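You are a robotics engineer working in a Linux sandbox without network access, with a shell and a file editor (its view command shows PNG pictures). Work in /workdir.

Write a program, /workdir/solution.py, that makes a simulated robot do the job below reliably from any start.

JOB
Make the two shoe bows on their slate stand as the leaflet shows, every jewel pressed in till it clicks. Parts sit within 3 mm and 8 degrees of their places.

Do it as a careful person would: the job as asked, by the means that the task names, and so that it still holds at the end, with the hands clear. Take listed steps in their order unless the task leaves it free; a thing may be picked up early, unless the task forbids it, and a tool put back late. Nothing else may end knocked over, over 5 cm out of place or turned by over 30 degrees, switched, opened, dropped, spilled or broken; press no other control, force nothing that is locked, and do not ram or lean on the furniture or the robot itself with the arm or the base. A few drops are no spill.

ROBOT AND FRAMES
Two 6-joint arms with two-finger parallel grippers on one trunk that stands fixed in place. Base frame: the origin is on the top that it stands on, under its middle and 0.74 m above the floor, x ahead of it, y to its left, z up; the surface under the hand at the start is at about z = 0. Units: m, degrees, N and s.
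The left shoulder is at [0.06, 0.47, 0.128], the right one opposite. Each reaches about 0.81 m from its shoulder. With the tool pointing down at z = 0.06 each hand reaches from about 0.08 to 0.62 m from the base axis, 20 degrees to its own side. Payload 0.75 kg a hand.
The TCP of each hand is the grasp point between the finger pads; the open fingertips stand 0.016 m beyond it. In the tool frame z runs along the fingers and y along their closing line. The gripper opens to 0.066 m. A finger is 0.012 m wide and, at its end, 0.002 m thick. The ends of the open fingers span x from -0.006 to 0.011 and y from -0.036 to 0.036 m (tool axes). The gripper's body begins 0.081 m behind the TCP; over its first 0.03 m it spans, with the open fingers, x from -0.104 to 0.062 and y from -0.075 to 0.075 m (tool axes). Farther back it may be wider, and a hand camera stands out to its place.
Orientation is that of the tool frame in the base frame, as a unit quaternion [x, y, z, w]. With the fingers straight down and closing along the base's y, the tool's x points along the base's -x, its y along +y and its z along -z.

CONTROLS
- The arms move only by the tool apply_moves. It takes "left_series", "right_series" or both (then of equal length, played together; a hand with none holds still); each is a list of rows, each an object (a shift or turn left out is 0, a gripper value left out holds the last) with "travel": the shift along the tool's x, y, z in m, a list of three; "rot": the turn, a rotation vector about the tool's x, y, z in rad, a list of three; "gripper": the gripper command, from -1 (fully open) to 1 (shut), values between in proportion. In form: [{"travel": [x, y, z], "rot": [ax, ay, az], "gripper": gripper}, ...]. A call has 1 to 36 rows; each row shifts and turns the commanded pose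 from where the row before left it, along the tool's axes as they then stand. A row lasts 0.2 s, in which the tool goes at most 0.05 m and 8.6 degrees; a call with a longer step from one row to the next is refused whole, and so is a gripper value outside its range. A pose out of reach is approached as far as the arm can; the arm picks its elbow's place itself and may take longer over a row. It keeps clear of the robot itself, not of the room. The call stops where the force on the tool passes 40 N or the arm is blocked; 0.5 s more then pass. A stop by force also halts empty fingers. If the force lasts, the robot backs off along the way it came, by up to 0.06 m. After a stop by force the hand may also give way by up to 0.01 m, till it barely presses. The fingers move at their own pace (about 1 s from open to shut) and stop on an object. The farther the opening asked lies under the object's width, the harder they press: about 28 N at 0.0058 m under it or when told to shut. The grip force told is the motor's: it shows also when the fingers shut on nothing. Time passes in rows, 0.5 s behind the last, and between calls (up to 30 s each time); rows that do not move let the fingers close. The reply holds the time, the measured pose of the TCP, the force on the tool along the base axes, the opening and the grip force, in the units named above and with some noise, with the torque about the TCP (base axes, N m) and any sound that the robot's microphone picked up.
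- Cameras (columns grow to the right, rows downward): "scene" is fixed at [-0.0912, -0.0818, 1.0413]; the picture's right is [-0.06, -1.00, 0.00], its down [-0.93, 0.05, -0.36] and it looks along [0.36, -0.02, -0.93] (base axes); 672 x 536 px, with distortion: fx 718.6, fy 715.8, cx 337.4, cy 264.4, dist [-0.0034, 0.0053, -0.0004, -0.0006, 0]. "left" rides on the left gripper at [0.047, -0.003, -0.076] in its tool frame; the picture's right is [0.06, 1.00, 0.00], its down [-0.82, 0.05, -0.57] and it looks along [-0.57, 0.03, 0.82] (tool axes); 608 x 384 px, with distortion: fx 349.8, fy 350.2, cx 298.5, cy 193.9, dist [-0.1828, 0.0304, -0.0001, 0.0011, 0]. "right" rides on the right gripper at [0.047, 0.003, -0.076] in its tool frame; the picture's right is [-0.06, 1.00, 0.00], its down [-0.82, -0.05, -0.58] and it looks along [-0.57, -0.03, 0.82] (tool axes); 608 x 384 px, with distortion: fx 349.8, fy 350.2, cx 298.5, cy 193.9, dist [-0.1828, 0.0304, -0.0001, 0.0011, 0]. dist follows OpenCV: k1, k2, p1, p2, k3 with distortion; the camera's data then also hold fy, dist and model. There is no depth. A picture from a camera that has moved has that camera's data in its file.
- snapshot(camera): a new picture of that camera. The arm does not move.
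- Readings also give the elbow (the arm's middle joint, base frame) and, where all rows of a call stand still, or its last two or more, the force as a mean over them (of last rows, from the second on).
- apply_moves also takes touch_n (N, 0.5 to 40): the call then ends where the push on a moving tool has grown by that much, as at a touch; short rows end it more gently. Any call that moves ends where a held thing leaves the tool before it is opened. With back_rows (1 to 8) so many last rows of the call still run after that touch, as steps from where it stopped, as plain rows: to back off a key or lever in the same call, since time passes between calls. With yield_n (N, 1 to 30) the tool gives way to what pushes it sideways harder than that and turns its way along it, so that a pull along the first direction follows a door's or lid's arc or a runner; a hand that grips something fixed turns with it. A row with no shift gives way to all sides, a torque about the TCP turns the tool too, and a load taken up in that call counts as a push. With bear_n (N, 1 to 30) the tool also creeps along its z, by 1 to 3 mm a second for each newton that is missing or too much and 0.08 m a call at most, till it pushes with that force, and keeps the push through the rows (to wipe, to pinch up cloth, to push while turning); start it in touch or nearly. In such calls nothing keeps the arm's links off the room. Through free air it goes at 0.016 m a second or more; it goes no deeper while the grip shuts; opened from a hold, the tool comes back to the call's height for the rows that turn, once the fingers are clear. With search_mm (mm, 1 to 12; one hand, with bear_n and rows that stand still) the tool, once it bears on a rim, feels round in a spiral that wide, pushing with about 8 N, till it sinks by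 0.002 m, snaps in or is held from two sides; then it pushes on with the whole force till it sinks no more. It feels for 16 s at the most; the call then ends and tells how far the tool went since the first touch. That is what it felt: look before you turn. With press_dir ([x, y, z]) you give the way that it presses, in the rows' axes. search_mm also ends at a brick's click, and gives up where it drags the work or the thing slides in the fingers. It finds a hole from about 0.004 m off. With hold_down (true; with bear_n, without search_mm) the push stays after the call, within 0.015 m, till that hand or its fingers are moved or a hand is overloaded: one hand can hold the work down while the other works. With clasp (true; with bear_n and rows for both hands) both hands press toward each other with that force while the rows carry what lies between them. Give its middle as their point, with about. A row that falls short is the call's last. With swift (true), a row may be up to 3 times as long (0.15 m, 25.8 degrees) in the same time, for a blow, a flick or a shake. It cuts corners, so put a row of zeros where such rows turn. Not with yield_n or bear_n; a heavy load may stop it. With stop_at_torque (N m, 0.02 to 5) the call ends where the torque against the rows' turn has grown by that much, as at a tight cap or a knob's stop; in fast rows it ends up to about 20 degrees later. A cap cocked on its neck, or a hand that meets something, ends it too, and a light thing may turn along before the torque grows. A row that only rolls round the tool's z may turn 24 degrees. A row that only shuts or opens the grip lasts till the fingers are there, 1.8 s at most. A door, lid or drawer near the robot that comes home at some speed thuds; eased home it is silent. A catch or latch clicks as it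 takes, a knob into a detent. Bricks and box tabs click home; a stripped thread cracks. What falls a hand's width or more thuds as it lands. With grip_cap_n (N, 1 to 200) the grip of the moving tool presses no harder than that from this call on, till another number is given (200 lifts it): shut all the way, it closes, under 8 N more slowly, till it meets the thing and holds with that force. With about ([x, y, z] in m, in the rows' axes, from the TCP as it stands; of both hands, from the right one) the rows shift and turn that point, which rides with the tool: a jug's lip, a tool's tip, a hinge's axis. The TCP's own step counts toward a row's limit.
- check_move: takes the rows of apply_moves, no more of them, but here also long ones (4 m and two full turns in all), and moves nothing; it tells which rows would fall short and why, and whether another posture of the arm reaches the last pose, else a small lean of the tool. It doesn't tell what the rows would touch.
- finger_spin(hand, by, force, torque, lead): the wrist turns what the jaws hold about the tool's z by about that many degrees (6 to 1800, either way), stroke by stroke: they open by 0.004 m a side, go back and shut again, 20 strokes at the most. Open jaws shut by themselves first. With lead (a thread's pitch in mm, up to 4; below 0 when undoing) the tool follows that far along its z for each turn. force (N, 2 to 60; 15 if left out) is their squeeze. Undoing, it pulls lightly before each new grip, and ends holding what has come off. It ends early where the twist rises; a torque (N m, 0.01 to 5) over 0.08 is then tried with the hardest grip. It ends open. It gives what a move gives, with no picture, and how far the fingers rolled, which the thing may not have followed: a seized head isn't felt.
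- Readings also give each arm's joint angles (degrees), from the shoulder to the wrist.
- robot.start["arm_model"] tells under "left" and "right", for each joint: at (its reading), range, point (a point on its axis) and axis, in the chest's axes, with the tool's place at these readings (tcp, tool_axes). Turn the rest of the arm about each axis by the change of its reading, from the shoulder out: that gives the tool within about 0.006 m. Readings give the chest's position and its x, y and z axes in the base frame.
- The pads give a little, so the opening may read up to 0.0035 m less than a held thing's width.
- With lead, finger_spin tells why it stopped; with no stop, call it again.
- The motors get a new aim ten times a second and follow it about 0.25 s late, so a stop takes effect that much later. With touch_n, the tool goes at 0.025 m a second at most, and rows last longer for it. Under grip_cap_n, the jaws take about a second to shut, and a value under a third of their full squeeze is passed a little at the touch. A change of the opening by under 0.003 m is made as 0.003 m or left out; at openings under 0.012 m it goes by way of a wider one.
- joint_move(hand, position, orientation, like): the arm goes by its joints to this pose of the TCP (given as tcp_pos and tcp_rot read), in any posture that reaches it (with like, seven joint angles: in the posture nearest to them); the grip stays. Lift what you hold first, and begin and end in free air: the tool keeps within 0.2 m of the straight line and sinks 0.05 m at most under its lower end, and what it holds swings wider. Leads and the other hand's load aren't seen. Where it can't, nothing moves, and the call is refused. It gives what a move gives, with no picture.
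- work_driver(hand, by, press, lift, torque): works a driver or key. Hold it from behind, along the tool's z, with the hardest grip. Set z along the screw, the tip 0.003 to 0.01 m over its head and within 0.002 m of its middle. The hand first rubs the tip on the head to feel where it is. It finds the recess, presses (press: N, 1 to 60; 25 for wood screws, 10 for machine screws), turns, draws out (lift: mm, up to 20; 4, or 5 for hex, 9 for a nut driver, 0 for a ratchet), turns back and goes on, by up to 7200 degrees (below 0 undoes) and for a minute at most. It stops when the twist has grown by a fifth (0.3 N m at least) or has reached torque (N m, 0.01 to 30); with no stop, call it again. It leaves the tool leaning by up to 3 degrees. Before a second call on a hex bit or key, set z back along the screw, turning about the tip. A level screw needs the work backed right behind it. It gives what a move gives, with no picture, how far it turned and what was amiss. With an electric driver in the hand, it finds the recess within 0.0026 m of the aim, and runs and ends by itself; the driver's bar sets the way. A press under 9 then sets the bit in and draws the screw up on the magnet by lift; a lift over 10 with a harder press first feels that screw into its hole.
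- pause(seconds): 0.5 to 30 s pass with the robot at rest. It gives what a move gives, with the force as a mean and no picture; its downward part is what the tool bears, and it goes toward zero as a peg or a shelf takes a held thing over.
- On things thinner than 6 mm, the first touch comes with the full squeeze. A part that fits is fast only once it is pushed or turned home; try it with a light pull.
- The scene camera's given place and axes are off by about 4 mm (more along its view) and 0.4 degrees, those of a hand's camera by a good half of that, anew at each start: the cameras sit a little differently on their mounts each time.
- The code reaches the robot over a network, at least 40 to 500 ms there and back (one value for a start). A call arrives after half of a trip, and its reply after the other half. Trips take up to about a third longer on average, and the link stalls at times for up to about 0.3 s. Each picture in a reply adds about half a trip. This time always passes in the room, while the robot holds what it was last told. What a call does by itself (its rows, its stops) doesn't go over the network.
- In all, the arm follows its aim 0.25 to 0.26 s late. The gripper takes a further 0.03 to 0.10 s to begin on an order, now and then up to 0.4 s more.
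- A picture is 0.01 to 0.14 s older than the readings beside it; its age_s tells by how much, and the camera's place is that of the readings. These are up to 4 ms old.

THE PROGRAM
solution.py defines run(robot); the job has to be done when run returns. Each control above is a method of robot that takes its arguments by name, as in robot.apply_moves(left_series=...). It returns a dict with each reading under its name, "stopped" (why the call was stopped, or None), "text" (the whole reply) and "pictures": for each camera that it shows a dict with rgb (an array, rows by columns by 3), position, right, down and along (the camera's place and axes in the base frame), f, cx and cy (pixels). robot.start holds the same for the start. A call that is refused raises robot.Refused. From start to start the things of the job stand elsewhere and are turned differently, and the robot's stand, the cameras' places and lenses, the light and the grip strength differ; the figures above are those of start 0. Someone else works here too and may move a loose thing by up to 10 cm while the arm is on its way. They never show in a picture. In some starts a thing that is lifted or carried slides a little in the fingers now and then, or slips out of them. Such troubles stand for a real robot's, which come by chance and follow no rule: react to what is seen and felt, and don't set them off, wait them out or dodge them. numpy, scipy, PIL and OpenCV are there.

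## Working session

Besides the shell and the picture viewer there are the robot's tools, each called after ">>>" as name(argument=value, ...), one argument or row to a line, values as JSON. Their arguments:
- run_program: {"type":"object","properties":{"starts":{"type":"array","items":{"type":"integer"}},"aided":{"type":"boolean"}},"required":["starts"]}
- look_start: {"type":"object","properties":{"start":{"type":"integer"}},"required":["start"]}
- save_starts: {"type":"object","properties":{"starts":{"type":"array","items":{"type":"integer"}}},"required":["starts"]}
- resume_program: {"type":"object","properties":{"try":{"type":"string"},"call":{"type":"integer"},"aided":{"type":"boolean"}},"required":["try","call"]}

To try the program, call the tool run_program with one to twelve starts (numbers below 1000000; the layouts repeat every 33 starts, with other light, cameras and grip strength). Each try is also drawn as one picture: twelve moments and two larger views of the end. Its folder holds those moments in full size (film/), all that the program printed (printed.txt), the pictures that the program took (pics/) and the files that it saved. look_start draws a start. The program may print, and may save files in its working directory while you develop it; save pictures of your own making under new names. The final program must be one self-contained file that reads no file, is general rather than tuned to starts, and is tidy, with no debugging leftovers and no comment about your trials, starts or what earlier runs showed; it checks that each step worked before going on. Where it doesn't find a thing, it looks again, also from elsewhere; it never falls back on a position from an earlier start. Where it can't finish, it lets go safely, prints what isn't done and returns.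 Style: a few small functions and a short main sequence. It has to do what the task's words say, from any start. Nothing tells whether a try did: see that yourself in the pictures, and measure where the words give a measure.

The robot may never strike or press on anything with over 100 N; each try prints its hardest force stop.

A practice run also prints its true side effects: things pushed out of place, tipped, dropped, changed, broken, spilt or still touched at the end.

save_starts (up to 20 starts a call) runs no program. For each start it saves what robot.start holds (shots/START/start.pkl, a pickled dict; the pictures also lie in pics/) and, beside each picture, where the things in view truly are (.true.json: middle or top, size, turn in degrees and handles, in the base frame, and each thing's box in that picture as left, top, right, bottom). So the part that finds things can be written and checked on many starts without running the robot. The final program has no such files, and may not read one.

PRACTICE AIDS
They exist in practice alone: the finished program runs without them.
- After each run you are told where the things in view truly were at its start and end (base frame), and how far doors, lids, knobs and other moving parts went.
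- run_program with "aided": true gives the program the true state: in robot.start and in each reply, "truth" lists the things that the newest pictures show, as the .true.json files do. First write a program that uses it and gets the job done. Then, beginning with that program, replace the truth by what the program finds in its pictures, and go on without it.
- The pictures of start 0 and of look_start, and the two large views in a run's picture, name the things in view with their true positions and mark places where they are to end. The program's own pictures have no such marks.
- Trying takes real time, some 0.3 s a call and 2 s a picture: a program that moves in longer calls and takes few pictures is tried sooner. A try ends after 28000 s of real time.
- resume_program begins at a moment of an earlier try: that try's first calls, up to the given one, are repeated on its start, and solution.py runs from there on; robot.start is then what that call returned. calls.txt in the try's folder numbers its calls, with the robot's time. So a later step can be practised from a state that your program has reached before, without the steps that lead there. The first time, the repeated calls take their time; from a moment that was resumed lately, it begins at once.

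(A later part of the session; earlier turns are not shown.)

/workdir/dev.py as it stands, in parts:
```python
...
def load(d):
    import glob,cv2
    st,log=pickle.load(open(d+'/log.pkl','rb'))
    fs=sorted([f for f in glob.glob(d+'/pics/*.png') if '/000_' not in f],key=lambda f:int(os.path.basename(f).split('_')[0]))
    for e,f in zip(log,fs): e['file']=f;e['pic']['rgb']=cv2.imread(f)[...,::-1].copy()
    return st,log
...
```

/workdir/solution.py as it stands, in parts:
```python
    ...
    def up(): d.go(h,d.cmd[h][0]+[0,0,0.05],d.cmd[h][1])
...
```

```bash
cd /workdir; cat t_edge.py; cat t_cal.py; cat t_cal3.py; cat solution.py; cat mont.py
```

```text
exec(open('/workdir/src/a_geometry.py').read())
class View:
    SIZE=(760,460)
    maps={}
    def __init__(s,pic,pose):
        K=np.array([[pic['f'],0,pic['cx']],[0,pic['fy'],pic['cy']],[0,0,1]])
        s.f=pic['f'];s.centre=np.array(s.SIZE)/2
        N=np.array([[s.f,0,s.centre[0]],[0,s.f,s.centre[1]],[0,0,1]])
        m=cv2.initUndistortRectifyMap(K,np.array(pic['dist'],float),None,N,s.SIZE,cv2.CV_32FC1)
        s.rgb=cv2.remap(pic['rgb'],*m,cv2.INTER_CUBIC,borderMode=cv2.BORDER_REPLICATE).astype(np.float32)
        s.free=cv2.remap(np.ones(pic['rgb'].shape[:2],np.uint8),*m,cv2.INTER_NEAREST)
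        s.pose=pose
    def project(s,P):
        c=(P-s.pose[:3,3])@s.pose[:3,:3]
        return c[...,:2]/np.maximum(c[...,2:],1e-3)*s.f+s.centre
def sample(im,px):
    px=px.astype(np.float32).reshape(len(px),-1,2)
    return cv2.remap(im,px[...,0],px[...,1],cv2.INTER_LINEAR)
def edges(view,img,P,T,N,reach,least):
    px=view.project(P);tg=unit(view.project(P+T*1e-4)-px);n=np.c_[-tg[:,1],tg[:,0]]
    n*=np.sign(((view.project(P+N*1e-4)-px)*n).sum(1))[:,None]
    s=np.arange(-reach-3,reach+3.1,.5);line=px[:,None]+s[:,None]*n[:,None]
    v=np.mean([sample(img,line+k*tg[:,None]) for k in(-2,-1,0,1,2)],0)
    g=gaussian_filter1d(v,2,axis=1,order=1)*2
    g[cv2.erode(sample(view.free,line),np.ones((1,9)))<1]=0;g[:,:6]=0;g[:,-6:]=0
    k=g.argmax(1).clip(1,len(s)-2);i=np.arange(len(k));a,b,c=g[i,k-1],g[i,k],g[i,k+1]
    ok=(b>least)&(a>0)&(c>0)
    off=s[k]+0.25*(a-c)/np.minimum(a-2*b+c,-1e-9)
    return ok,px+off[:,None]*n,n
def campose(p):
    T=np.eye(4);T[:3,:3]=Rotation.from_matrix(np.stack([p['right'],p['down'],p['along']],1)).as_matrix();T[:3,3]=p['position'];return T
def tcp(r,h):
    T=np.eye(4);T[:3,:3]=Rotation.from_quat(r[h+'_tcp_rot']).as_matrix();T[:3,3]=r[h+'_tcp_pos'];return T
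from t_edge import *
from dev import load,Kin,IDX
import pickle
np.set_printoptions(suppress=True,precision=2,linewidth=200)
FM=np.array([(5,0,0),(5,1.6,0),(14.7,22.9,-48.6),(15,150,-48.6),(-33,150,-80),(-33,7.7,-80),(-5,0,0)])*MM
def fingerlines(w):
    P=[];T=[];N=[]
    for s in(1,-1):
        c=lambda *p:(np.array(p)*MM+[0,w/2,0])*[1,s,1]
        for p,q,n,lo,hi,cnt in((c(5,0,0),c(-5,0,0),(0,-s,0),.2,.8,6),(c(5,1.64,0),c(11,14.75,-30),(1,0,.3),.05,.9,14),(c(-5,0,0),c(-19,3.87,-40),(0,-s,0),.1,1,14)):
            for t in np.linspace(lo,hi,cnt): P.append(p+(q-p)*t);T.append(unit(q-p));N.append(n)
    return np.array(P),np.array(T),np.array(N,float)
def jac(view,P,n,o):
    c=(P-view.pose[:3,3])@view.pose[:3,:3]
    g=np.c_[n,-(n*c[:,:2]).sum(1)/c[:,2]]*(view.f/c[:,2:])@view.pose[:3,:3].T
    return np.c_[g,np.cross(P-o,g)]
def fitmount(V,W,M):
    T=M.copy()
    for reach in(24,16,8,4,3):
        for v in V: v.pose=T
        H=[]
        for v,w in zip(V,W):
            L=fingerlines(w);ok,u,n=edges(v,v.rgb.mean(2),*L,reach,6);H.append((L[0][ok],u[ok],n[ok]))
        P,u,n=[np.concatenate(a) for a in zip(*H)]
        for _ in range(4):
            v.pose=T;r=((v.project(P)-u)*n).sum(1);J=-jac(v,P,n,T[:3,3]);sg=reach/6
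            w=1/(1+(r/sg)**2)**2/sg**2/len(V);I=trust(5*MM,.25)
            T=nudge(T,-np.linalg.solve(J.T@(J*w[:,None])+I,J.T@(w*r)+I@difference(T,M)))
    return T,np.median(abs(r))
def box(cx,a,b,z0,z1,eye,sp):
    a0,b0={.005:(.0575,.165),.01:(.135,.375),.002:(.005,.003)}[sp]
    P,T=along(np.array([[-a0,-b0,0],[a0,-b0,0],[a0,b0,0],[-a0,b0,0]]),sp);N=np.cross(T,Z);P=P*[a/a0,b/b0,1]+[cx,0,0]
    P[:,2]=np.where(((eye-P)*N).sum(1)>0,z0,z1);return P,T,N
def circ(c,r,n=20):
    a=np.arange(n)*2*np.pi/n;N=np.c_[np.cos(a),np.sin(a),0*a];return c+r*N,np.cross(Z,N),N
G0=np.array([20.5,5,62.5,20,32,134,29,9,18,83,5.,3.,0,0,0,0])
# slate top, inset, board cx, peg x, peg y1, y2, z, r, post x, y, hx, hy, bias slate, bias paper, focal %, bias peg
def world(g,eye):
    g=g*MM;L=[box(0,.0575,.165,.01,g[0],eye,.005),box(g[2],.14-g[1],.38-g[1],.01,.01,eye,.01)]
    pg=[circ(np.array([g[3],y,g[6]]),g[7]) for y in(g[4],-g[4],g[5],-g[5])];L.append([np.concatenate(a) for a in zip(*pg)])
    ps=[]
    for s in(1,-1):
        P,T,N=box(g[8],g[10],g[11],.046,.046,eye,.002);ps.append((P+[0,s*g[9],0],T,N))
    L.append([np.concatenate(a) for a in zip(*ps)])
    return L
if __name__=='__main__':
  old=pickle.load(open('cal0.pkl','rb'));D=[]
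  for s,sy in((0,-.08),(1,-.03),(6,.02)):
    st,log=load(f'runs/006_start{s}')
    for h in('right','left'):
        E=[e for e in log if e['cam']==h];O=[o for o in old if o['s']==s and o['h']==h]
        Ms=[inverse(tcp(e['r'],h)@shift(z=.016))@campose(e['pic']) for e in E];M=nudge(Ms[0],np.mean([difference(m,Ms[0]) for m in Ms],0))
        V=[View(e['pic'],M) for e in E];T,r=fitmount(V,[e['r'][h+'_width'] for e in E],M)
        print(s,h,'mount',difference(T,M)/np.r_[[MM]*3,[DEG]*3],r,np.std([difference(m,M) for m in Ms],0)*1e3)
        for v,e,o in zip(V,E,O):
            v.pose=T;m=np.zeros(v.free.shape,np.uint8)
            for sg in(1,-1): cv2.fillPoly(m,[np.int32(v.project((FM+[0,.033,0])*[1,sg,1]))],1)
            v.free&=1-cv2.dilate(m,np.ones((9,9)));v.free=cv2.erode(v.free,np.ones((5,5)))
            C=np.eye(4);C[:3,:3]=o['R'];C[:3,3]=o['t']-[.2825,sy,0];v.pose=C
            L=v.rgb.mean(2);sat=(v.rgb[...,0]-v.rgb[...,2])/(v.rgb.sum(2)+20)
            hits=[edges(v,im,*m,reach,th) for im,m,reach,th in zip((L,sat,-L,-L),world(G0,C[:3,3]),(5,5,7,4),(5,.008,2,4))]
            for k,m in enumerate(world(G0,C[:3,3])): hits[k][0][((m[0]-C[:3,3])@C[:3,2])<.03]=False
            D.append(dict(s=s,h=h,C=C,hits=hits,f=v.f,read=campose(e['pic'])@inverse(M),T=T,q=np.array(e['r'][h+'_joint angles'])[IDX],am=st['arm_model'][h],cmd=e['cmd'],c=o['c']))
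  pickle.dump(D,open('cal1.pkl','wb'))
from t_cal import *
D=pickle.load(open('cal2.pkl','rb'))
def chain(K,q):
    p,R,J=K.fk(q);T=np.eye(4);T[:3,:3]=R;T[:3,3]=p;return T,J
names=['dq']*6+['base']*3+['tipxyz']*3+['tiprot']*3+['sag']*6+['lash']*6+['basetilt']*2+['gain']*6
def model(d,x):
    K=d['K'];T0,J=d['T0']
    dq=x[:6]+x[15:21]*J[2]/DEG/.3+x[21:27]*d['lash']+x[29:35]*(d['q']-d['qm'])/57
    return shift(*(x[6:9]*MM-[.283,d['sy'],0]))@turn(np.r_[x[27:29],0],1)@chain(K,d['q']+dq)[0]@inverse(T0)@d['read']@nudge(np.eye(4),np.r_[x[9:12]*MM,x[12:15]*DEG])@d['T']
for s,sy in((0,-.08),(1,-.03),(6,.02)):
  for h in('right','left'):
    O=[d for d in D if d['s']==s and d['h']==h and d['rr']<.2]
    for d in O:
        d['K']=Kin(d['am']);d['T0']=chain(d['K'],d['q']);d['sy']=sy;d['qm']=np.mean([o['q'] for o in O],0)
        e=d['K'].ik(*d['cmd'],d['q'])-d['q'] if np.linalg.norm(d['cmd'][0]-d['T0'][0][:3,3])<.012 else np.zeros(6)
        d['lash']=e
        C=np.linalg.inv(d['H'])*4+np.linalg.inv(trust(.15*MM,.03));d['L']=np.linalg.inv(np.linalg.cholesky(C))
    base=np.r_[[3]*6,[15]*3,[1e-3]*23,[1e-3]*3]
    for mode,idx in(('plain',{}),('tip',{9:3,10:3,11:3,12:.3,13:.3,14:.3}),('tip+sag',{9:3,10:3,11:3,12:.3,13:.3,14:.3,16:1,17:1,18:1,19:1}),('tip+tilt',{9:3,10:3,11:3,12:.3,13:.3,14:.3,27:1,28:1}),('tip+lash',{9:3,10:3,11:3,12:.3,13:.3,14:.3,**{k:.3 for k in range(21,27)}}),('tip+gain',{9:3,10:3,11:3,12:.3,13:.3,14:.3,**{k:1 for k in range(29,35)}})):
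        sg=base.copy()
        for k,v in idx.items(): sg[k]=v
        act=np.where(sg>.01)[0]
        def full(y): x=np.zeros(35);x[act]=y;return x
        f=lambda y:np.r_[np.concatenate([d['L']@difference(model(d,full(y)),d['C2']) for d in O]),y/sg[act]]
        r=least_squares(f,np.zeros(len(act)),loss='soft_l1');x=full(r.x)
        E=np.array([difference(model(d,x)@inverse(d['T']),d['C2']@inverse(d['T'])) for d in O])/np.r_[[MM]*3,[DEG]*3]
        print(s,h[0],len(O),'%-8s'%mode,'%6.1f'%r.cost,np.median(abs(E),0),*( [x[:9]] if mode in('plain',) else [x[9:15]] if mode=='tip' else [r.x[15:]]))
import sys; sys.path.insert(0,'/workdir')
from dev import *
def run(robot):
    d=D(robot); t0=time.time()
    d.go('left',[0.25,0.38,0.24],R0)
    h='right'
    def v(p,yaw,pit,tag,g=None):
        d.go(h,p,ori(yaw,pit),g); d.r=robot.pause(seconds=0.5); d.snap(h,tag)
    def up(): d.go(h,d.cmd[h][0]+[0,0,0.05],d.cmd[h][1])
    for g in (-1,-.6,-.3,0,.3,.6,1):
        d.go(h,[0.25,-0.42,0.12],ori(0,-10),g); d.r=robot.pause(seconds=1); d.snap(h,'finger')
    v([0.27,-0.16,0.12],0,-10,'slate',-1)
    v([0.30,-0.16,0.075],0,-30,'post')
    v([0.29,-0.16,0.065],0,30,'post')
    v([0.315,-0.18,0.07],90,30,'post')
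    v([0.315,-0.16,0.075],90,-20,'post')
    v([0.385,-0.21,0.05],0,30,'knot')
    v([0.35,-0.11,0.045],0,35,'green')
    v([0.39,-0.035,0.045],70,35,'yellow')
    v([0.416,-0.23,0.04],36,35,'knot')
    v([0.41,-0.21,0.06],36,-25,'knot')
    up()
    v([0.26,-0.335,0.07],-20,-35,'tail')
    v([0.24,-0.32,0.045],-20,25,'tail')
    up()
    v([0.40,-0.45,0.13],-12,-35,'bow')
    v([0.40,-0.41,0.12],-12,-35,'bow')
    v([0.37,-0.40,0.07],-12,25,'bow')
    up()
    h='left'
    v([0.42,0.19,0.12],-52,-35,'bow')
    v([0.42,0.19,0.06],-52,-25,'bow')
    v([0.42,0.215,0.045],-52,30,'bow')
    v([0.38,0.185,0.045],-52,30,'bow')
    v([0.39,0.17,0.05],38,30,'bow')
import sys,cv2,numpy as np
def mont(files,cols,scale=1.0,out='v/m.png',labels=None):
    ims=[cv2.imread(f) if isinstance(f,str) else f for f in files]
    ims=[cv2.resize(i,None,fx=scale,fy=scale,interpolation=cv2.INTER_AREA if scale<1 else cv2.INTER_CUBIC) for i in ims]
    h=max(i.shape[0] for i in ims);w=max(i.shape[1] for i in ims)
    rows=(len(ims)+cols-1)//cols
    M=np.zeros((rows*h,cols*w,3),np.uint8)
    for k,i in enumerate(ims):
        r,c=divmod(k,cols);M[r*h:r*h+i.shape[0],c*w:c*w+i.shape[1]]=i
        lab=labels[k] if labels else (files[k].split('/')[-1] if isinstance(files[k],str) else str(k))
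        cv2.putText(M,lab,(c*w+3,r*h+14),0,0.45,(255,0,255),1)
    cv2.imwrite(out,M)
if __name__=='__main__':
    mont(sys.argv[4:],int(sys.argv[2]),float(sys.argv[3]),sys.argv[1])
```

View /workdir/start0/pics/000_scene.png

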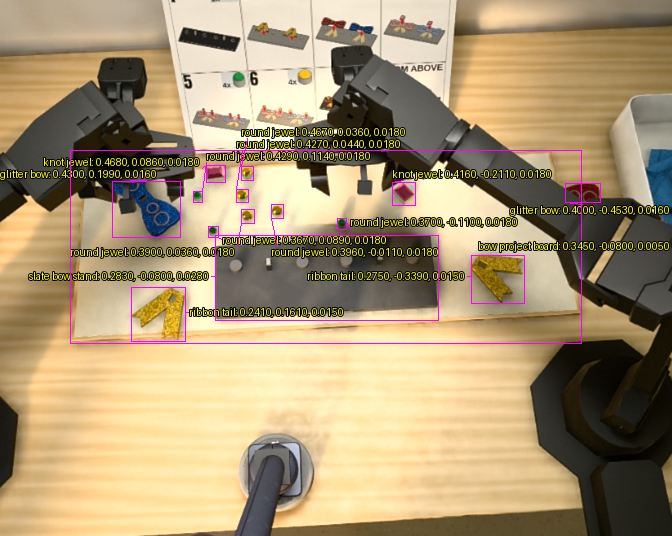

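```bash
cd /workdir; ls runs/008_start0 runs/008_start0/pics | head -80; ls runs/006_start0/pics | grep png | wc -l; python3 -c "
import pickle
s=pickle.load(open('shots/0/start.pkl','rb'))
print(s.keys()); print(s['arm_model']); print(s['text'][:1500])
"; cat shots/0/pics/000_scene.true.json | head -60
```

```text
runs/008_start0:
calls.txt
film
film.png
log.pkl
pics
printed.txt
solution.py

runs/008_start0/pics:
000_left.json
000_left.png
000_right.json
000_right.png
000_scene.json
000_scene.png
005_right.json
005_right.png
008_right.json
008_right.png
012_right.json
012_right.png
015_right.json
015_right.png
019_right.json
019_right.png
022_right.json
022_right.png
026_right.json
026_right.png
029_right.json
029_right.png
033_right.json
033_right.png
036_right.json
036_right.png
040_right.json
040_right.png
044_right.json
044_right.png
048_right.json
048_right.png
051_right.json
051_right.png
055_right.json
055_right.png
058_right.json
058_right.png
062_right.json
062_right.png
067_right.json
067_right.png
070_right.json
070_right.png
075_right.json
075_right.png
079_right.json
079_right.png
082_right.json
082_right.png
087_left.json
087_left.png
091_left.json
091_left.png
094_left.json
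094_left.png
098_left.json
098_left.png
102_left.json
102_left.png
35
dict_keys(['stopped', 'text', 'time_s', 'left_tcp_pos', 'left_tcp_rot', 'left_ft_force', 'left_wrist_torque', 'left_width', 'left_grasp_force', 'left_joint angles', 'left_elbow', 'right_tcp_pos', 'right_tcp_rot', 'right_ft_force', 'right_wrist_torque', 'right_width', 'right_grasp_force', 'right_joint angles', 'right_elbow', 'chest position', 'chest axes', 'pictures', 'arm_model'])
{'left': {'at': [51.12, 12.23, 0.0, 70.86, 0.02, 97.81, 50.86], 'range': [[-175.0, 175.0], [-104.0, 70.0], [0.0, 0.0], [2.0, 178.0], [-175.0, 175.0], [-105.0, 126.0], [-175.0, 175.0]], 'point': [[0.06, 0.47, -0.048], [0.06, 0.47, 0.0], [0.06, 0.47, 0.0], [0.1364, 0.3752, 0.2806], [0.261, 0.2206, 0.3047], [0.3233, 0.1434, 0.3167], [0.3223, 0.1446, 0.2119]], 'axis': [[0.0, 0.0, -1.0], [0.7785, 0.6276, 0.0], [0.0, 0.0, 0.0], [0.7785, 0.6276, 0.0], [-0.6231, 0.7729, -0.1202], [0.7785, 0.6276, -0.0004], [0.0102, -0.012, 0.9999]], 'slides': [False, False, False, False, False, False, False], 'tcp': [0.3214, 0.1457, 0.117], 'tool_axes': [[-0.9999, 0.0038, 0.0094], [0.0039, 0.9999, 0.0119], [-0.0094, 0.012, -0.9999]]}, 'right': {'at': [51.8, 15.86, 0.0, 66.41, -0.01, 98.76, 51.47], 'range': [[-175.0, 175.0], [-104.0, 70.0], [0.0, 0.0], [2.0, 178.0], [-175.0, 175.0], [-105.0, 126.0], [-175.0, 175.0]], 'point': [[0.06, -0.47, -0.048], [0.06, -0.47, 0.0], [0.06, -0.47, 0.0], [0.1461, -0.3605, 0.2723], [0.2687, -0.2048, 0.2992], [0.33, -0.1269, 0.3126], [0.3288, -0.1284, 0.2079]], 'axis': [[0.0, 0.0, 1.0], [-0.7858, 0.6184, 0.0], [0.0, 0.0, 0.0], [-0.7858, 0.6184, 0.0], [0.6128, 0.7787, 0.1344], [-0.7858, 0.6184, -0.0002], [-0.0111, -0.0143, -0.9998]], 'slides': [False, False, False, False, False, False, False], 'tcp': [0.3279, -0.1298, 0.1129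], 'tool_axes': [[-0.9999, -0.0048, 0.0103], [-0.0049, 0.9999, -0.0143], [-0.0103, -0.0143, -0.9998]]}}
time_s: 0.0
left_tcp_pos: [0.3214, 0.1456, 0.2451]
left_tcp_rot: [0.002, 1.0, 0.006, -0.004]
left_ft_force: [0.4, 0.4, -0.8]
left_wrist_torque: [-0.01, 0.04, 0.01]
left_width: 0.0659
left_grasp_force: 0.1
left_joint angles: [51.1, 12.2, 0.0, 70.9, 0.0, 97.8, 50.9]
left_elbow: [0.1359, 0.3748, 0.4089]
right_tcp_pos: [0.328, -0.1298, 0.2409]
right_tcp_rot: [-0.003, 1.0, -0.007, -0.005]
right_ft_force: [0.1, -0.1, -0.1]
right_wrist_torque: [0.07, -0.02, -0.01]
right_width: 0.0659
right_grasp_force: 0.1
right_joint angles: [51.8, 15.9, 0.0, 66.4, 0.0, 98.8, 51.5]
right_elbow: [0.146, -0.3611, 0.4001]
chest position: [-0.0, -0.0, 0.1282]
chest axes: [[1.0, 0.0, 0.0], [0.0, 1.0, 0.0], [0.0, 0.0, 1.0]]
{"time_s": 0.0, "things": [{"name": "ribbon tail", "centre": [0.241, 0.161, 0.015], "size": [0.08, 0.073, 0.009], "yaw": -121.0, "tilt": 0, "foot_top_z": [0.01, 0.019], "box": [131, 287, 185, 341]}, {"name": "glitter bow", "centre": [0.4, -0.453, 0.016], "size": [0.133, 0.056, 0.012], "yaw": -102.0, "tilt": 0, "foot_top_z": [0.01, 0.022], "box": [565, 183, 600, 202]}, {"name": "ribbon tail", "centre": [0.275, -0.339, 0.015], "size": [0.08, 0.073, 0.009], "yaw": -32.0, "tilt": 0, "foot_top_z": [0.01, 0.019], "box": [471, 255, 524, 303]}, {"name": "glitter bow", "centre": [0.43, 0.199, 0.016], "size": [0.133, 0.056, 0.012], "yaw": 38.0, "tilt": 0, "foot_top_z": [0.01, 0.022], "box": [112, 181, 180, 237]}, {"name": "knot jewel", "centre": [0.468, 0.086, 0.018], "size": [0.022, 0.028, 0.016], "yaw": -174.0, "tilt": 0, "foot_top_z": [0.01, 0.026], "box": [206, 165, 225, 182]}, {"name": "knot jewel", "centre": [0.416, -0.211, 0.018], "size": [0.022, 0.028, 0.016], "yaw": -54.0, "tilt":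 0, "foot_top_z": [0.01, 0.026], "box": [392, 182, 415, 205]}, {"name": "round jewel", "centre": [0.367, 0.089, 0.018], "size": [0.014, 0.014, 0.016], "yaw": 134.0, "tilt": 0, "foot_top_z": [0.01, 0.026], "box": [208, 226, 218, 237]}, {"name": "round jewel", "centre": [0.429, 0.114, 0.018], "size": [0.014, 0.014, 0.016], "yaw": 77.0, "tilt": 0, "foot_top_z": [0.01, 0.026], "box": [193, 191, 202, 202]}, {"name": "round jewel", "centre": [0.37, -0.11, 0.018], "size": [0.014, 0.014, 0.016], "yaw": 67.0, "tilt": 0, "foot_top_z": [0.01, 0.026], "box": [337, 218, 346, 229]}, {"name": "round jewel", "centre": [0.461, -0.204, 0.018], "size": [0.014, 0.014, 0.016], "yaw": -104.0, "tilt": 0, "foot_top_z": [0.01, 0.026]}, {"name": "round jewel", "centre": [0.427, 0.044, 0.018], "size": [0.019, 0.019, 0.016], "yaw": 133.0, "tilt": 0, "foot_top_z": [0.01, 0.026], "box": [236, 189, 248, 202]}, {"name": "round jewel", "centre": [0.396, -0.011, 0.018], "size": [0.019, 0.019, 0.016], "yaw": -54.0, "tilt": 0, "foot_top_z": [0.01, 0.026], "box": [271, 204, 283, 218]}, {"name": "round jewel", "centre": [0.467, 0.036, 0.018], "size": [0.019, 0.019, 0.016], "yaw": 44.0, "tilt": 0, "foot_top_z": [0.01, 0.026], "box": [241, 166, 253, 180]}, {"name": "round jewel", "centre": [0.39, 0.036, 0.018], "size": [0.019, 0.019, 0.016], "yaw": 90.0, "tilt": 0, "foot_top_z": [0.01, 0.026], "box": [241, 209, 254, 223]}, {"name": "slate bow stand", "centre": [0.283, -0.08, 0.028], "size": [0.33, 0.115, 0.036], "yaw": -90.0, "tilt": 0, "foot_top_z": [0.01, 0.046], "box": [215, 235, 438, 320]}, {"name": "bow project board", "centre": [0.345, -0.08, 0.005], "size": [0.76, 0.28, 0.01], "yaw": -90.0, "tilt": 0, "foot_top_z": [0.0, 0.01], "box": [70, 150, 581, 343]}]}
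```

```bash
cd /workdir; python3 mont.py v/m1.png 3 0.85 runs/008_start0/pics/{005,029,033,036,048,051,055,062,067,070,079,091}_*.png
```

```text
(no output)
```

View /workdir/v/m1.png

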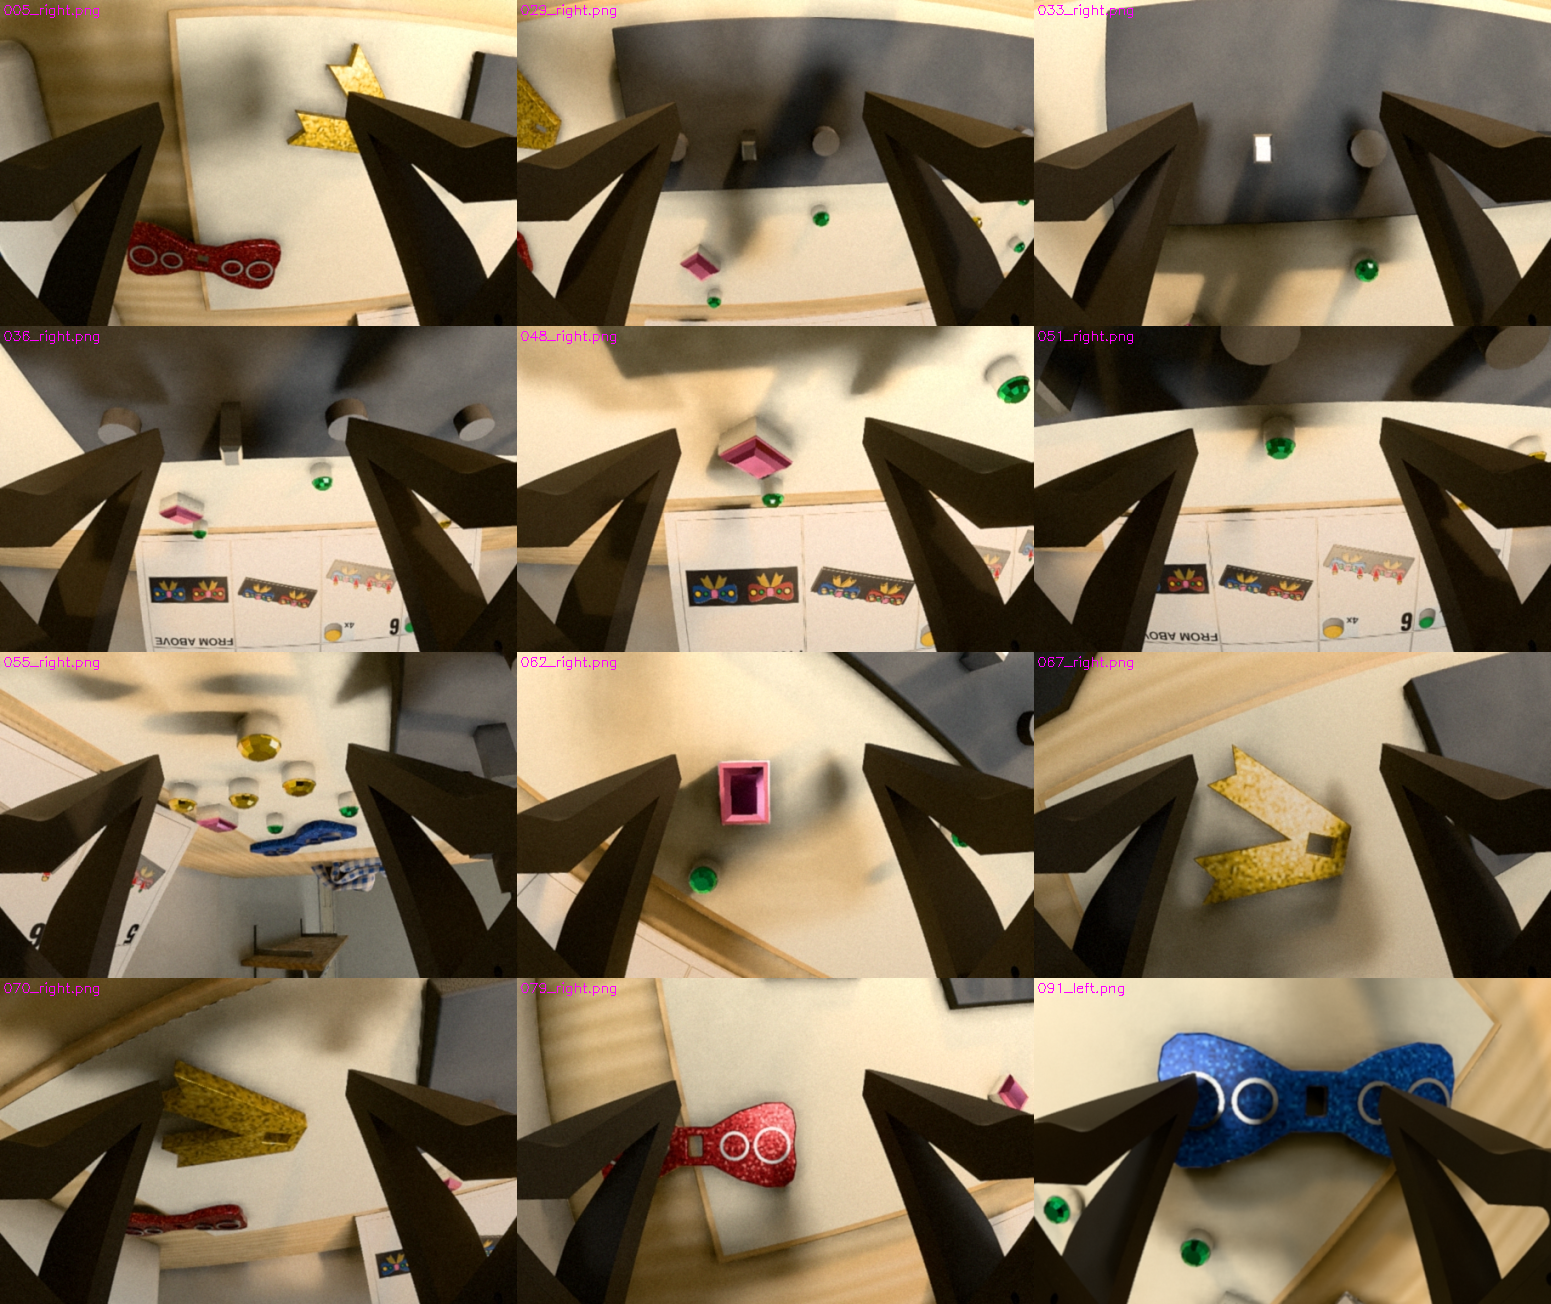

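```bash
cd /workdir; python3 mont.py v/m1.png 3 0.6 runs/008_start0/pics/{005,012,019,026}_*.png shots/3/pics/000_left.png shots/14/pics/000_right.png shots/21/pics/000_left.png shots/27/pics/000_right.png shots/33/pics/000_left.png; python3 - <<'E'
import pickle,json,numpy as np
for s in range(33):
    st=pickle.load(open(f'/workdir/shots/{s}/start.pkl','rb'))
    T=json.load(open(f'/workdir/shots/{s}/pics/000_scene.true.json'))['things']
    sl=[t for t in T if 'slate' in t['name']]
    print(s,sl[0]['centre'][:2] if sl else None,st['left_tcp_pos'],st['right_tcp_pos'],st['arm_model']['left']['point'][1],st['chest position'][2])
E
```

```text
0 [0.283, -0.08] [0.3214, 0.1456, 0.2451] [0.328, -0.1298, 0.2409] [0.06, 0.47, 0.0] 0.1282
1 [0.283, -0.03] [0.3018, 0.2897, 0.3383] [0.2882, -0.0104, 0.2195] [0.06, 0.47, 0.0] 0.128
2 [0.283, -0.18] [0.2837, 0.0504, 0.2683] [0.3608, -0.2093, 0.2215] [0.06, 0.47, 0.0] 0.1281
3 [0.283, -0.08] [0.3227, 0.1409, 0.2211] [0.3396, -0.0951, 0.2563] [0.06, 0.47, 0.0] 0.1281
4 [0.283, -0.08] [0.3299, 0.1232, 0.2213] [0.3308, -0.1227, 0.2212] [0.06, 0.47, 0.0] 0.1281
5 [0.283, -0.18] [0.372, 0.1881, 0.2209] [0.2709, -0.0995, 0.2687] [0.06, 0.47, 0.0] 0.1279
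6 [0.283, 0.02] [0.3161, 0.2731, 0.2679] [0.3462, -0.0657, 0.2199] [0.06, 0.47, 0.0] 0.128
7 [0.283, -0.08] [0.3149, 0.1592, 0.2218] [0.3457, -0.0714, 0.2408] [0.06, 0.47, 0.0] 0.1279
8 [0.283, -0.03] [0.2811, 0.2144, 0.3017] [0.2832, -0.0554, 0.2566] [0.06, 0.47, 0.0] 0.1279
9 [0.283, 0.02] [0.3984, 0.4458, 0.2563] [0.2894, 0.004, 0.2202] [0.06, 0.47, 0.0] 0.128
10 [0.283, -0.08] [0.2838, 0.2103, 0.2922] [0.2737, -0.0918, 0.266] [0.06, 0.47, 0.0] 0.1281
11 [0.283, -0.08] [0.3301, 0.1241, 0.2528] [0.3216, -0.144, 0.2215] [0.06, 0.47, 0.0] 0.1279
12 [0.283, -0.08] [0.3297, 0.1249, 0.2499] [0.338, -0.1009, 0.2209] [0.06, 0.47, 0.0] 0.128
13 [0.283, -0.18] [0.3416, 0.0859, 0.2503] [0.2849, -0.2091, 0.301] [0.06, 0.47, 0.0] 0.1281
14 [0.283, -0.08] [0.3444, 0.0745, 0.2207] [0.3215, -0.1449, 0.2213] [0.06, 0.47, 0.0] 0.1279
15 [0.283, -0.08] [0.3331, 0.1149, 0.2437] [0.3246, -0.1385, 0.2213] [0.06, 0.47, 0.0] 0.1282
16 [0.283, -0.03] [0.3571, 0.2168, 0.2217] [0.342, -0.0835, 0.2203] [0.06, 0.47, 0.0] 0.1278
17 [0.283, -0.08] [0.3003, 0.1858, 0.2833] [0.2878, -0.0213, 0.2203] [0.06, 0.47, 0.0] 0.1278
18 [0.283, -0.08] [0.3327, 0.1149, 0.2205] [0.3305, -0.1237, 0.2211] [0.06, 0.47, 0.0] 0.1281
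19 [0.283, -0.08] [0.3314, 0.1196, 0.2208] [0.3185, -0.1511, 0.2596] [0.06, 0.47, 0.0] 0.128
20 [0.283, 0.02] [0.3968, 0.3537, 0.2567] [0.2878, -0.0239, 0.2202] [0.06, 0.47, 0.0] 0.128
21 [0.283, -0.08] [0.3406, 0.0913, 0.2434] [0.3244, -0.1381, 0.2213] [0.06, 0.47, 0.0] 0.1282
22 [0.283, -0.08] [0.31, 0.1687, 0.2451] [0.3403, -0.0917, 0.2206] [0.06, 0.47, 0.0] 0.1281
23 [0.283, 0.02] [0.3486, 0.2296, 0.2215] [0.3348, -0.1086, 0.2206] [0.06, 0.47, 0.0] 0.1279
24 [0.283, -0.08] [0.3405, 0.0901, 0.2204] [0.3119, -0.1653, 0.2555] [0.06, 0.47, 0.0] 0.1281
25 [0.283, -0.08] [0.3714, 0.1895, 0.2214] [0.3124, -0.1637, 0.2215] [0.06, 0.47, 0.0] 0.1282
26 [0.283, -0.08] [0.3679, 0.1965, 0.2214] [0.3359, -0.1079, 0.2205] [0.06, 0.47, 0.0] 0.1281
27 None [0.3034, 0.4107, 0.302] [0.3957, -0.4696, 0.2032] [0.06, 0.47, 0.0] 0.1281
28 [0.283, -0.08] [0.3179, 0.1538, 0.2756] [0.3437, -0.0799, 0.22] [0.06, 0.47, 0.0] 0.128
29 [0.283, -0.08] [0.2746, 0.0885, 0.2789] [0.3226, -0.1431, 0.264] [0.06, 0.47, 0.0] 0.1279
30 [0.283, -0.13] [0.3342, 0.1096, 0.2206] [0.2738, -0.0899, 0.2688] [0.06, 0.47, 0.0] 0.1278
31 [0.283, 0.02] [0.2943, 0.2973, 0.2817] [0.2855, -0.04, 0.2409] [0.06, 0.47, 0.0] 0.128
32 [0.283, -0.13] [0.329, 0.1256, 0.2203] [0.2987, -0.1898, 0.3016] [0.06, 0.47, 0.0] 0.128
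```

View /workdir/v/m1.png

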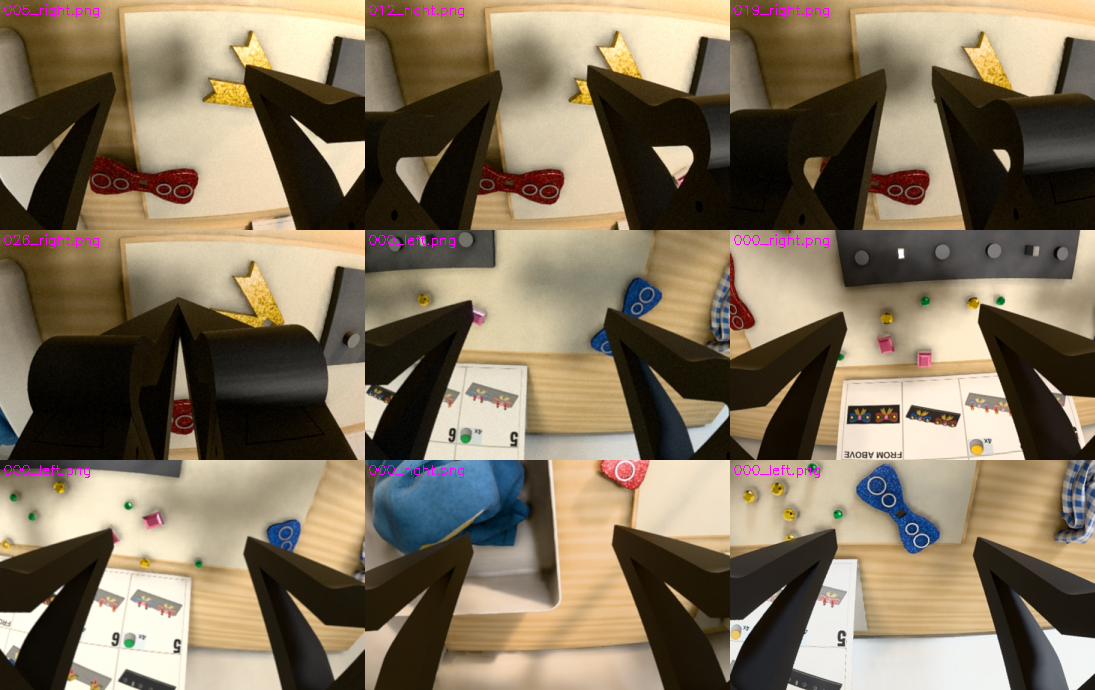

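```bash
cd /workdir; cat > src/a_geometry.py <<'E'
import math
from itertools import product

import cv2
import numpy as np
from scipy.ndimage import gaussian_filter1d
from scipy.optimize import least_squares
from scipy.spatial.transform import Rotation

cv2.setNumThreads(1)
MM, DEG = 0.001, np.pi / 180
X, Y, Z = np.eye(3)


class Trouble(Exception):
    """A step did not work out as planned."""


# ---------------------------------------------------------------- rigid poses

def shift(x=0.0, y=0.0, z=0.0):
    pose = np.eye(4)
    pose[:3, 3] = x, y, z
    return pose


def turn(axis, degrees):
    pose = np.eye(4)
    pose[:3, :3] = cv2.Rodrigues(np.asarray(axis, float) * degrees * DEG)[0]
    return pose


def inverse(pose):
    back = np.eye(4)
    back[:3, :3] = pose[:3, :3].T
    back[:3, 3] = -pose[:3, 3] @ pose[:3, :3]
    return back


def carry(pose, points):
    return points @ pose[:3, :3].T + pose[:3, 3]


def nudge(pose, step):
    """Shift a pose by step[:3] and turn it about its own origin by step[3:]."""
    moved = pose.copy()
    moved[:3, :3] = cv2.Rodrigues(np.array(step[3:], float))[0] @ pose[:3, :3]
    moved[:3, 3] += step[:3]
    return moved


def difference(pose, base):
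    """The step that nudges base onto pose."""
    spin = Rotation.from_matrix(pose[:3, :3] @ base[:3, :3].T).as_rotvec()
    return np.r_[pose[:3, 3] - base[:3, 3], spin]


def raised(pose, height):
    return shift(z=height) @ pose


def length(vector):
    return np.linalg.norm(vector, axis=-1)


def unit(vector):
    return vector / (length(vector)[..., None] + 1e-12)


def heading(vector):
    return math.degrees(math.atan2(vector[1], vector[0]))


def tilt(pose):
    """Degrees between a pose's z axis and straight up."""
    return math.degrees(math.acos(np.clip(pose[2, 2], -1, 1)))


def trust(metres, degrees):
    """Information matrix of a pose that is known to within these spreads."""
    spread = np.r_[np.broadcast_to(metres, 3), np.broadcast_to(degrees, 3) * DEG]
    return np.diag(spread ** -2.0)


def along(corners, spacing):
    """Points spread round a polygon, and the side's direction at each."""
    points, directions = [], []
    for a, b in zip(corners, np.roll(corners, -1, axis=0)):
        count = max(1, round(length(b - a) / spacing))
        points += [a + (b - a) * (k + 0.5) / count for k in range(count)]
        directions += [unit(b - a)] * count
    return np.array(points), np.array(directions)


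def flat(points, z=0.0, x=0.0, y=0.0):
    """Points of a plan drawn in millimetres, as points in space."""
    points = np.asarray(points, float)
    return (np.c_[points, np.zeros(len(points))] + (x, y, z)) * MM


def oblong(half_x, half_y):
    return np.array([(-1, -1), (1, -1), (1, 1), (-1, 1)]) * (half_x, half_y)


def circle(radius, count=20):
    angles = np.arange(count) * 2 * np.pi / count
    return radius * np.c_[np.cos(angles), np.sin(angles)]


def hand(x, y, z, yaw=0.0, pitch=0.0):
    """A pose of the fingertips: pointing down, swung forward by pitch, turned by yaw."""
    return shift(x, y, z) @ turn(Z, yaw) @ turn(Y, 180 - pitch)


E
cat > src/b_view.py <<'E'
# ------------------------------------------------------- pictures and fitting

class View:
    """A hand camera's picture without its lens distortion, and where it was taken."""

    SIZE = (760, 460)

    def __init__(self, picture, width):
        self.focal, self.centre = picture["f"], np.array(self.SIZE) / 2
        lens = np.array([[picture["f"], 0, picture["cx"]],
                         [0, picture["fy"], picture["cy"]], [0, 0, 1]])
        pinhole = np.array([[self.focal, 0, self.centre[0]],
                            [0, self.focal, self.centre[1]], [0, 0, 1]])
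        maps = cv2.initUndistortRectifyMap(lens, np.array(picture["dist"], float), None,
                                           pinhole, self.SIZE, cv2.CV_32FC1)
        rgb = np.ascontiguousarray(picture["rgb"][..., :3], np.uint8)
        self.rgb = cv2.remap(rgb, *maps, cv2.INTER_CUBIC, borderMode=cv2.BORDER_REPLICATE)
        inside = cv2.remap(np.ones(rgb.shape[:2], np.uint8), *maps, cv2.INTER_NEAREST)
        self.inside = self.free = cv2.erode(inside, np.ones((3, 3)))
        self.white = np.percentile(rgb[::4, ::4].mean(2), 92) * np.ones(3)
        self.width = width
        self.read = shift(*picture["position"])
        axes = np.stack([picture[name] for name in ("right", "down", "along")], 1)
        self.read[:3, :3] = Rotation.from_matrix(axes).as_matrix()
        self.pose = self.read

    def project(self, points):
        seen = (points - self.pose[:3, 3]) @ self.pose[:3, :3]
        return seen[..., :2] / np.maximum(seen[..., 2:], 1e-3) * self.focal + self.centre

    def cast(self, pixel, z):
        """The point at height z that a pixel shows."""
        ray = self.pose[:3, :3] @ np.r_[(pixel - self.centre) / self.focal, 1]
        return self.pose[:3, 3] + ray * (z - self.pose[2, 3]) / min(ray[2], -1e-3)

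    def sample(self, pixels):
        """Colours, with the paper as white, and whether the fingers leave them in view."""
        grid = np.clip(pixels, -9, 9999).astype(np.float32).reshape(len(pixels), -1, 2)
        rgb = cv2.remap(self.rgb, grid, None, cv2.INTER_LINEAR) / self.white
        free = cv2.remap(self.free, grid, None, cv2.INTER_NEAREST) > 0
        return rgb.reshape(*pixels.shape[:-1], 3), free.reshape(pixels.shape[:-1])

    def edges(self, tone, points, tangents, outward, reach):
        """Seek the steepest fall of tone across each point of an outline."""
        pixels = self.project(points)
        ahead = unit(self.project(points + tangents * 1e-4) - pixels)
        across = ahead[:, ::-1] * (-1, 1)
        across *= np.sign(((self.project(points + outward * 1e-4) - pixels) * across).sum(1))[:, None]
        offsets = np.arange(-reach - 3, reach + 3.1, 0.5)
        lines = pixels[:, None] + offsets[:, None] * across[:, None]
        rgb, free = self.sample(lines[:, None] + np.arange(-2, 3)[:, None, None] * ahead[:, None, None])
        fall = -2 * gaussian_filter1d(tone(rgb.mean(1)), 2, axis=1, order=1)
        free = cv2.erode(free.all(1).astype(np.uint8), np.ones((1, 7))) > 0
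        fall[~free] = 0
        fall[:, :5] = fall[:, -5:] = 0
        best = (fall * (1 - 0.4 * (offsets / (reach + 1)) ** 2)).argmax(1).clip(1, len(offsets) - 2)
        before, peak, after = (fall[np.arange(len(best)), best + k] for k in (-1, 0, 1))
        found = (peak > 0.02) & (before > 0) & (after > 0)
        fine = np.clip(0.25 * (before - after) / np.minimum(before - 2 * peak + after, -1e-9), -0.5, 0.5)
        return free[:, len(offsets) // 2], found, pixels + (offsets[best] + fine)[:, None] * across, across

    def slopes(self, points, across, pivot):
        """How far the points move across their edges for a step about the pivot."""
        seen = (points - self.pose[:3, 3]) @ self.pose[:3, :3]
        slope = np.c_[across, -(across * seen[:, :2]).sum(1) / seen[:, 2]]
        slope = slope * (self.focal / seen[:, 2:]) @ self.pose[:3, :3].T
        return np.c_[slope, np.cross(points - pivot, slope)]


class Fit:
    """Lay a thing's outline on the edges in the views, starting from a guessed pose.

    outline(eye, view) lists (tone, points, tangents, outward) in the thing's frame.
    """

    def __init__(self, outline, views, guess, prior, reaches, pivot=None):
        hinge = shift(*(guess[:3, 3] if pivot is None else pivot))
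        step, self.pose = np.zeros(6), guess
        for reach in reaches:
            hits = [hit for view in views for hit in self.gather(outline, view, reach)]
            spread = max(reach / 4, 0.7)
            for _ in range(4):
                self.information, pull, self.matched = np.zeros((6, 6)), prior @ step, 0
                for view, _, points, pixels, across in hits:
                    points = carry(self.pose, points)
                    miss = ((view.project(points) - pixels) * across).sum(1)
                    slopes = view.slopes(points, across, hinge[:3, 3] + step[:3])
                    weights = (spread * (1 + (miss / spread) ** 2 / 2)) ** -2
                    self.information += slopes.T @ (slopes * weights[:, None])
                    pull += slopes.T @ (weights * miss)
                    self.matched += (abs(miss) < 1.3).sum()
                step -= np.linalg.solve(self.information + prior, pull)
                self.pose = nudge(hinge, step) @ inverse(hinge) @ guess
        self.share = self.matched / max(1, sum(hit[1] for hit in hits))

    def gather(self, outline, view, reach):
        eye = carry(inverse(self.pose), view.pose[:3, 3])
        axes = self.pose[:3, :3].T
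        for tone, points, tangents, outward in outline(eye, view):
            if len(points):
                shown, found, pixels, across = view.edges(
                    tone, carry(self.pose, points), tangents @ axes, outward @ axes, reach)
                yield view, shown.sum(), points[found], pixels[found], across[found]


def silhouette(rim, depth, eye):
    """The outline of a plate: its top rim, or its foot where a side faces the eye."""
    points, tangents = rim
    outward = np.cross(tangents, Z)
    facing = ((eye - points) * outward).sum(1) > 0
    return points - np.outer(facing, Z) * depth, tangents, outward


def darkness(rgb):
    return -rgb.mean(-1) ** 2


def lightness(rgb):
    return 2 * rgb.mean(-1)


def paleness(rgb):
    return 3 * (rgb[..., 2] - rgb[..., 0]) / (rgb.sum(-1) + 0.1)


E
cat > t_bias.py <<'E'
for f in('a_geometry','b_view'): exec(open(f'src/{f}.py').read())
import pickle
from dev import load
np.set_printoptions(suppress=True,precision=2,linewidth=200)
D=pickle.load(open('cal2.pkl','rb'))
FM=np.array([(5,0,0),(5,1.6,0),(14.7,22.9,-48.6),(15,150,-48.6),(-33,150,-80),(-33,7.7,-80),(-5,0,0)])*MM
rim=along(flat(oblong(57.5,165),21.1),.005)
for s in(0,1,6):
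  st,log=load(f'runs/006_start{s}')
  for h in('right','left'):
    E=[e for e in log if e['cam']==h];O=[d for d in D if d['s']==s and d['h']==h];out=[]
    for g in(1,1.5,2,2.5):
      R=[]
      for e,d in zip(E,O):
        if d['rr']>.2: continue
        v=View(e['pic'],.066);v.pose=d['T'];m=np.zeros(v.free.shape,np.uint8)
        for sg in(1,-1): cv2.fillPoly(m,[np.int32(v.project((FM+[0,.033,0])*[1,sg,1]))],1)
        v.free=v.free&(1-cv2.dilate(m,np.ones((9,9))));v.pose=d['C2']
        P,T,N=silhouette(rim,.0111,v.pose[:3,3]);sh,ok,u,n=v.edges(lambda c:-c.mean(-1)**g,P,T,N,3)
        R+=list(((u-v.project(P))*n).sum(1)[ok])
      out+=[np.median(R),np.median(abs(R-np.median(R)))]
    print(s,h,np.array(out))
E
python3 t_bias.py; cat t_cal2.py
```

```text
0 right [-0.35  0.1  -0.23  0.09 -0.12  0.09 -0.03  0.09]
0 left [-0.37  0.09 -0.23  0.09 -0.1   0.09  0.01  0.09]
1 right [-0.34  0.08 -0.19  0.08 -0.07  0.09  0.04  0.09]
1 left [-0.37  0.08 -0.2   0.09 -0.06  0.08  0.06  0.09]
6 right [-0.34  0.08 -0.22  0.08 -0.1   0.08 -0.01  0.08]
6 left [-0.36  0.08 -0.22  0.09 -0.09  0.08  0.02  0.09]
from t_cal import *
from scipy.sparse import lil_matrix
D=[d for d in pickle.load(open('cal1.pkl','rb'))]
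class V(View):
    def __init__(s,f,pose): s.f=f;s.pose=pose;s.centre=np.array(s.SIZE)/2
def resid(d,C,g,Wd=None):
    v=V(d['f']*(1+g[14]/100),C);W=Wd or world(g,d['C'][:3,3]);out=[];PP=[];NN=[]
    for k,((ok,u,n),m) in enumerate(zip(d['hits'],W)):
        if len(ok)!=len(m[0]): raise
        out.append(((v.project(m[0][ok])-u[ok])*n[ok]).sum(1)+(g[12],g[13],g[15],g[15])[k]);PP.append(m[0][ok]);NN.append(n[ok])
    return np.concatenate(out),-jac(v,np.concatenate(PP),np.concatenate(NN),C[:3,3])
g=G0.copy();sgp=np.array([2,2,1,3,3,3,2,1,3,3,.3,.3,1,1,1e-3,1])
import sys
if len(sys.argv)>1: sgp[14]=2
for it in range(12):
    sg=max(.4,2*.7**it);A=np.diag(sgp**-2.);b=A@(g-G0);tot=[]
    for d in D:
        C=d.get('C2',d['C'])
        for _ in range(2):
            r,J=resid(d,C,g);w=1/(1+(r/sg)**2)**2/sg**2;H=J.T@(J*w[:,None])+trust(.01,3)
            C=nudge(C,-np.linalg.solve(H,J.T@(w*r)))
        d['C2']=C;d['H']=H;r,J=resid(d,C,g);tot.append(r);d['rr']=np.median(abs(r))
        Jg=np.stack([(resid(d,C,g+1e-3*e)[0]-r)/1e-3 for e in np.eye(len(g))],1)
        B=Jg.T@(J*w[:,None]);A+=Jg.T@(Jg*w[:,None])-B@np.linalg.solve(H,B.T);b+=Jg.T@(w*r)
    g=g-np.linalg.solve(A,b)
print(g,np.median(abs(np.concatenate(tot))));print(np.sqrt(np.diag(np.linalg.inv(A))))
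pickle.dump(D,open('cal2.pkl','wb'))
```

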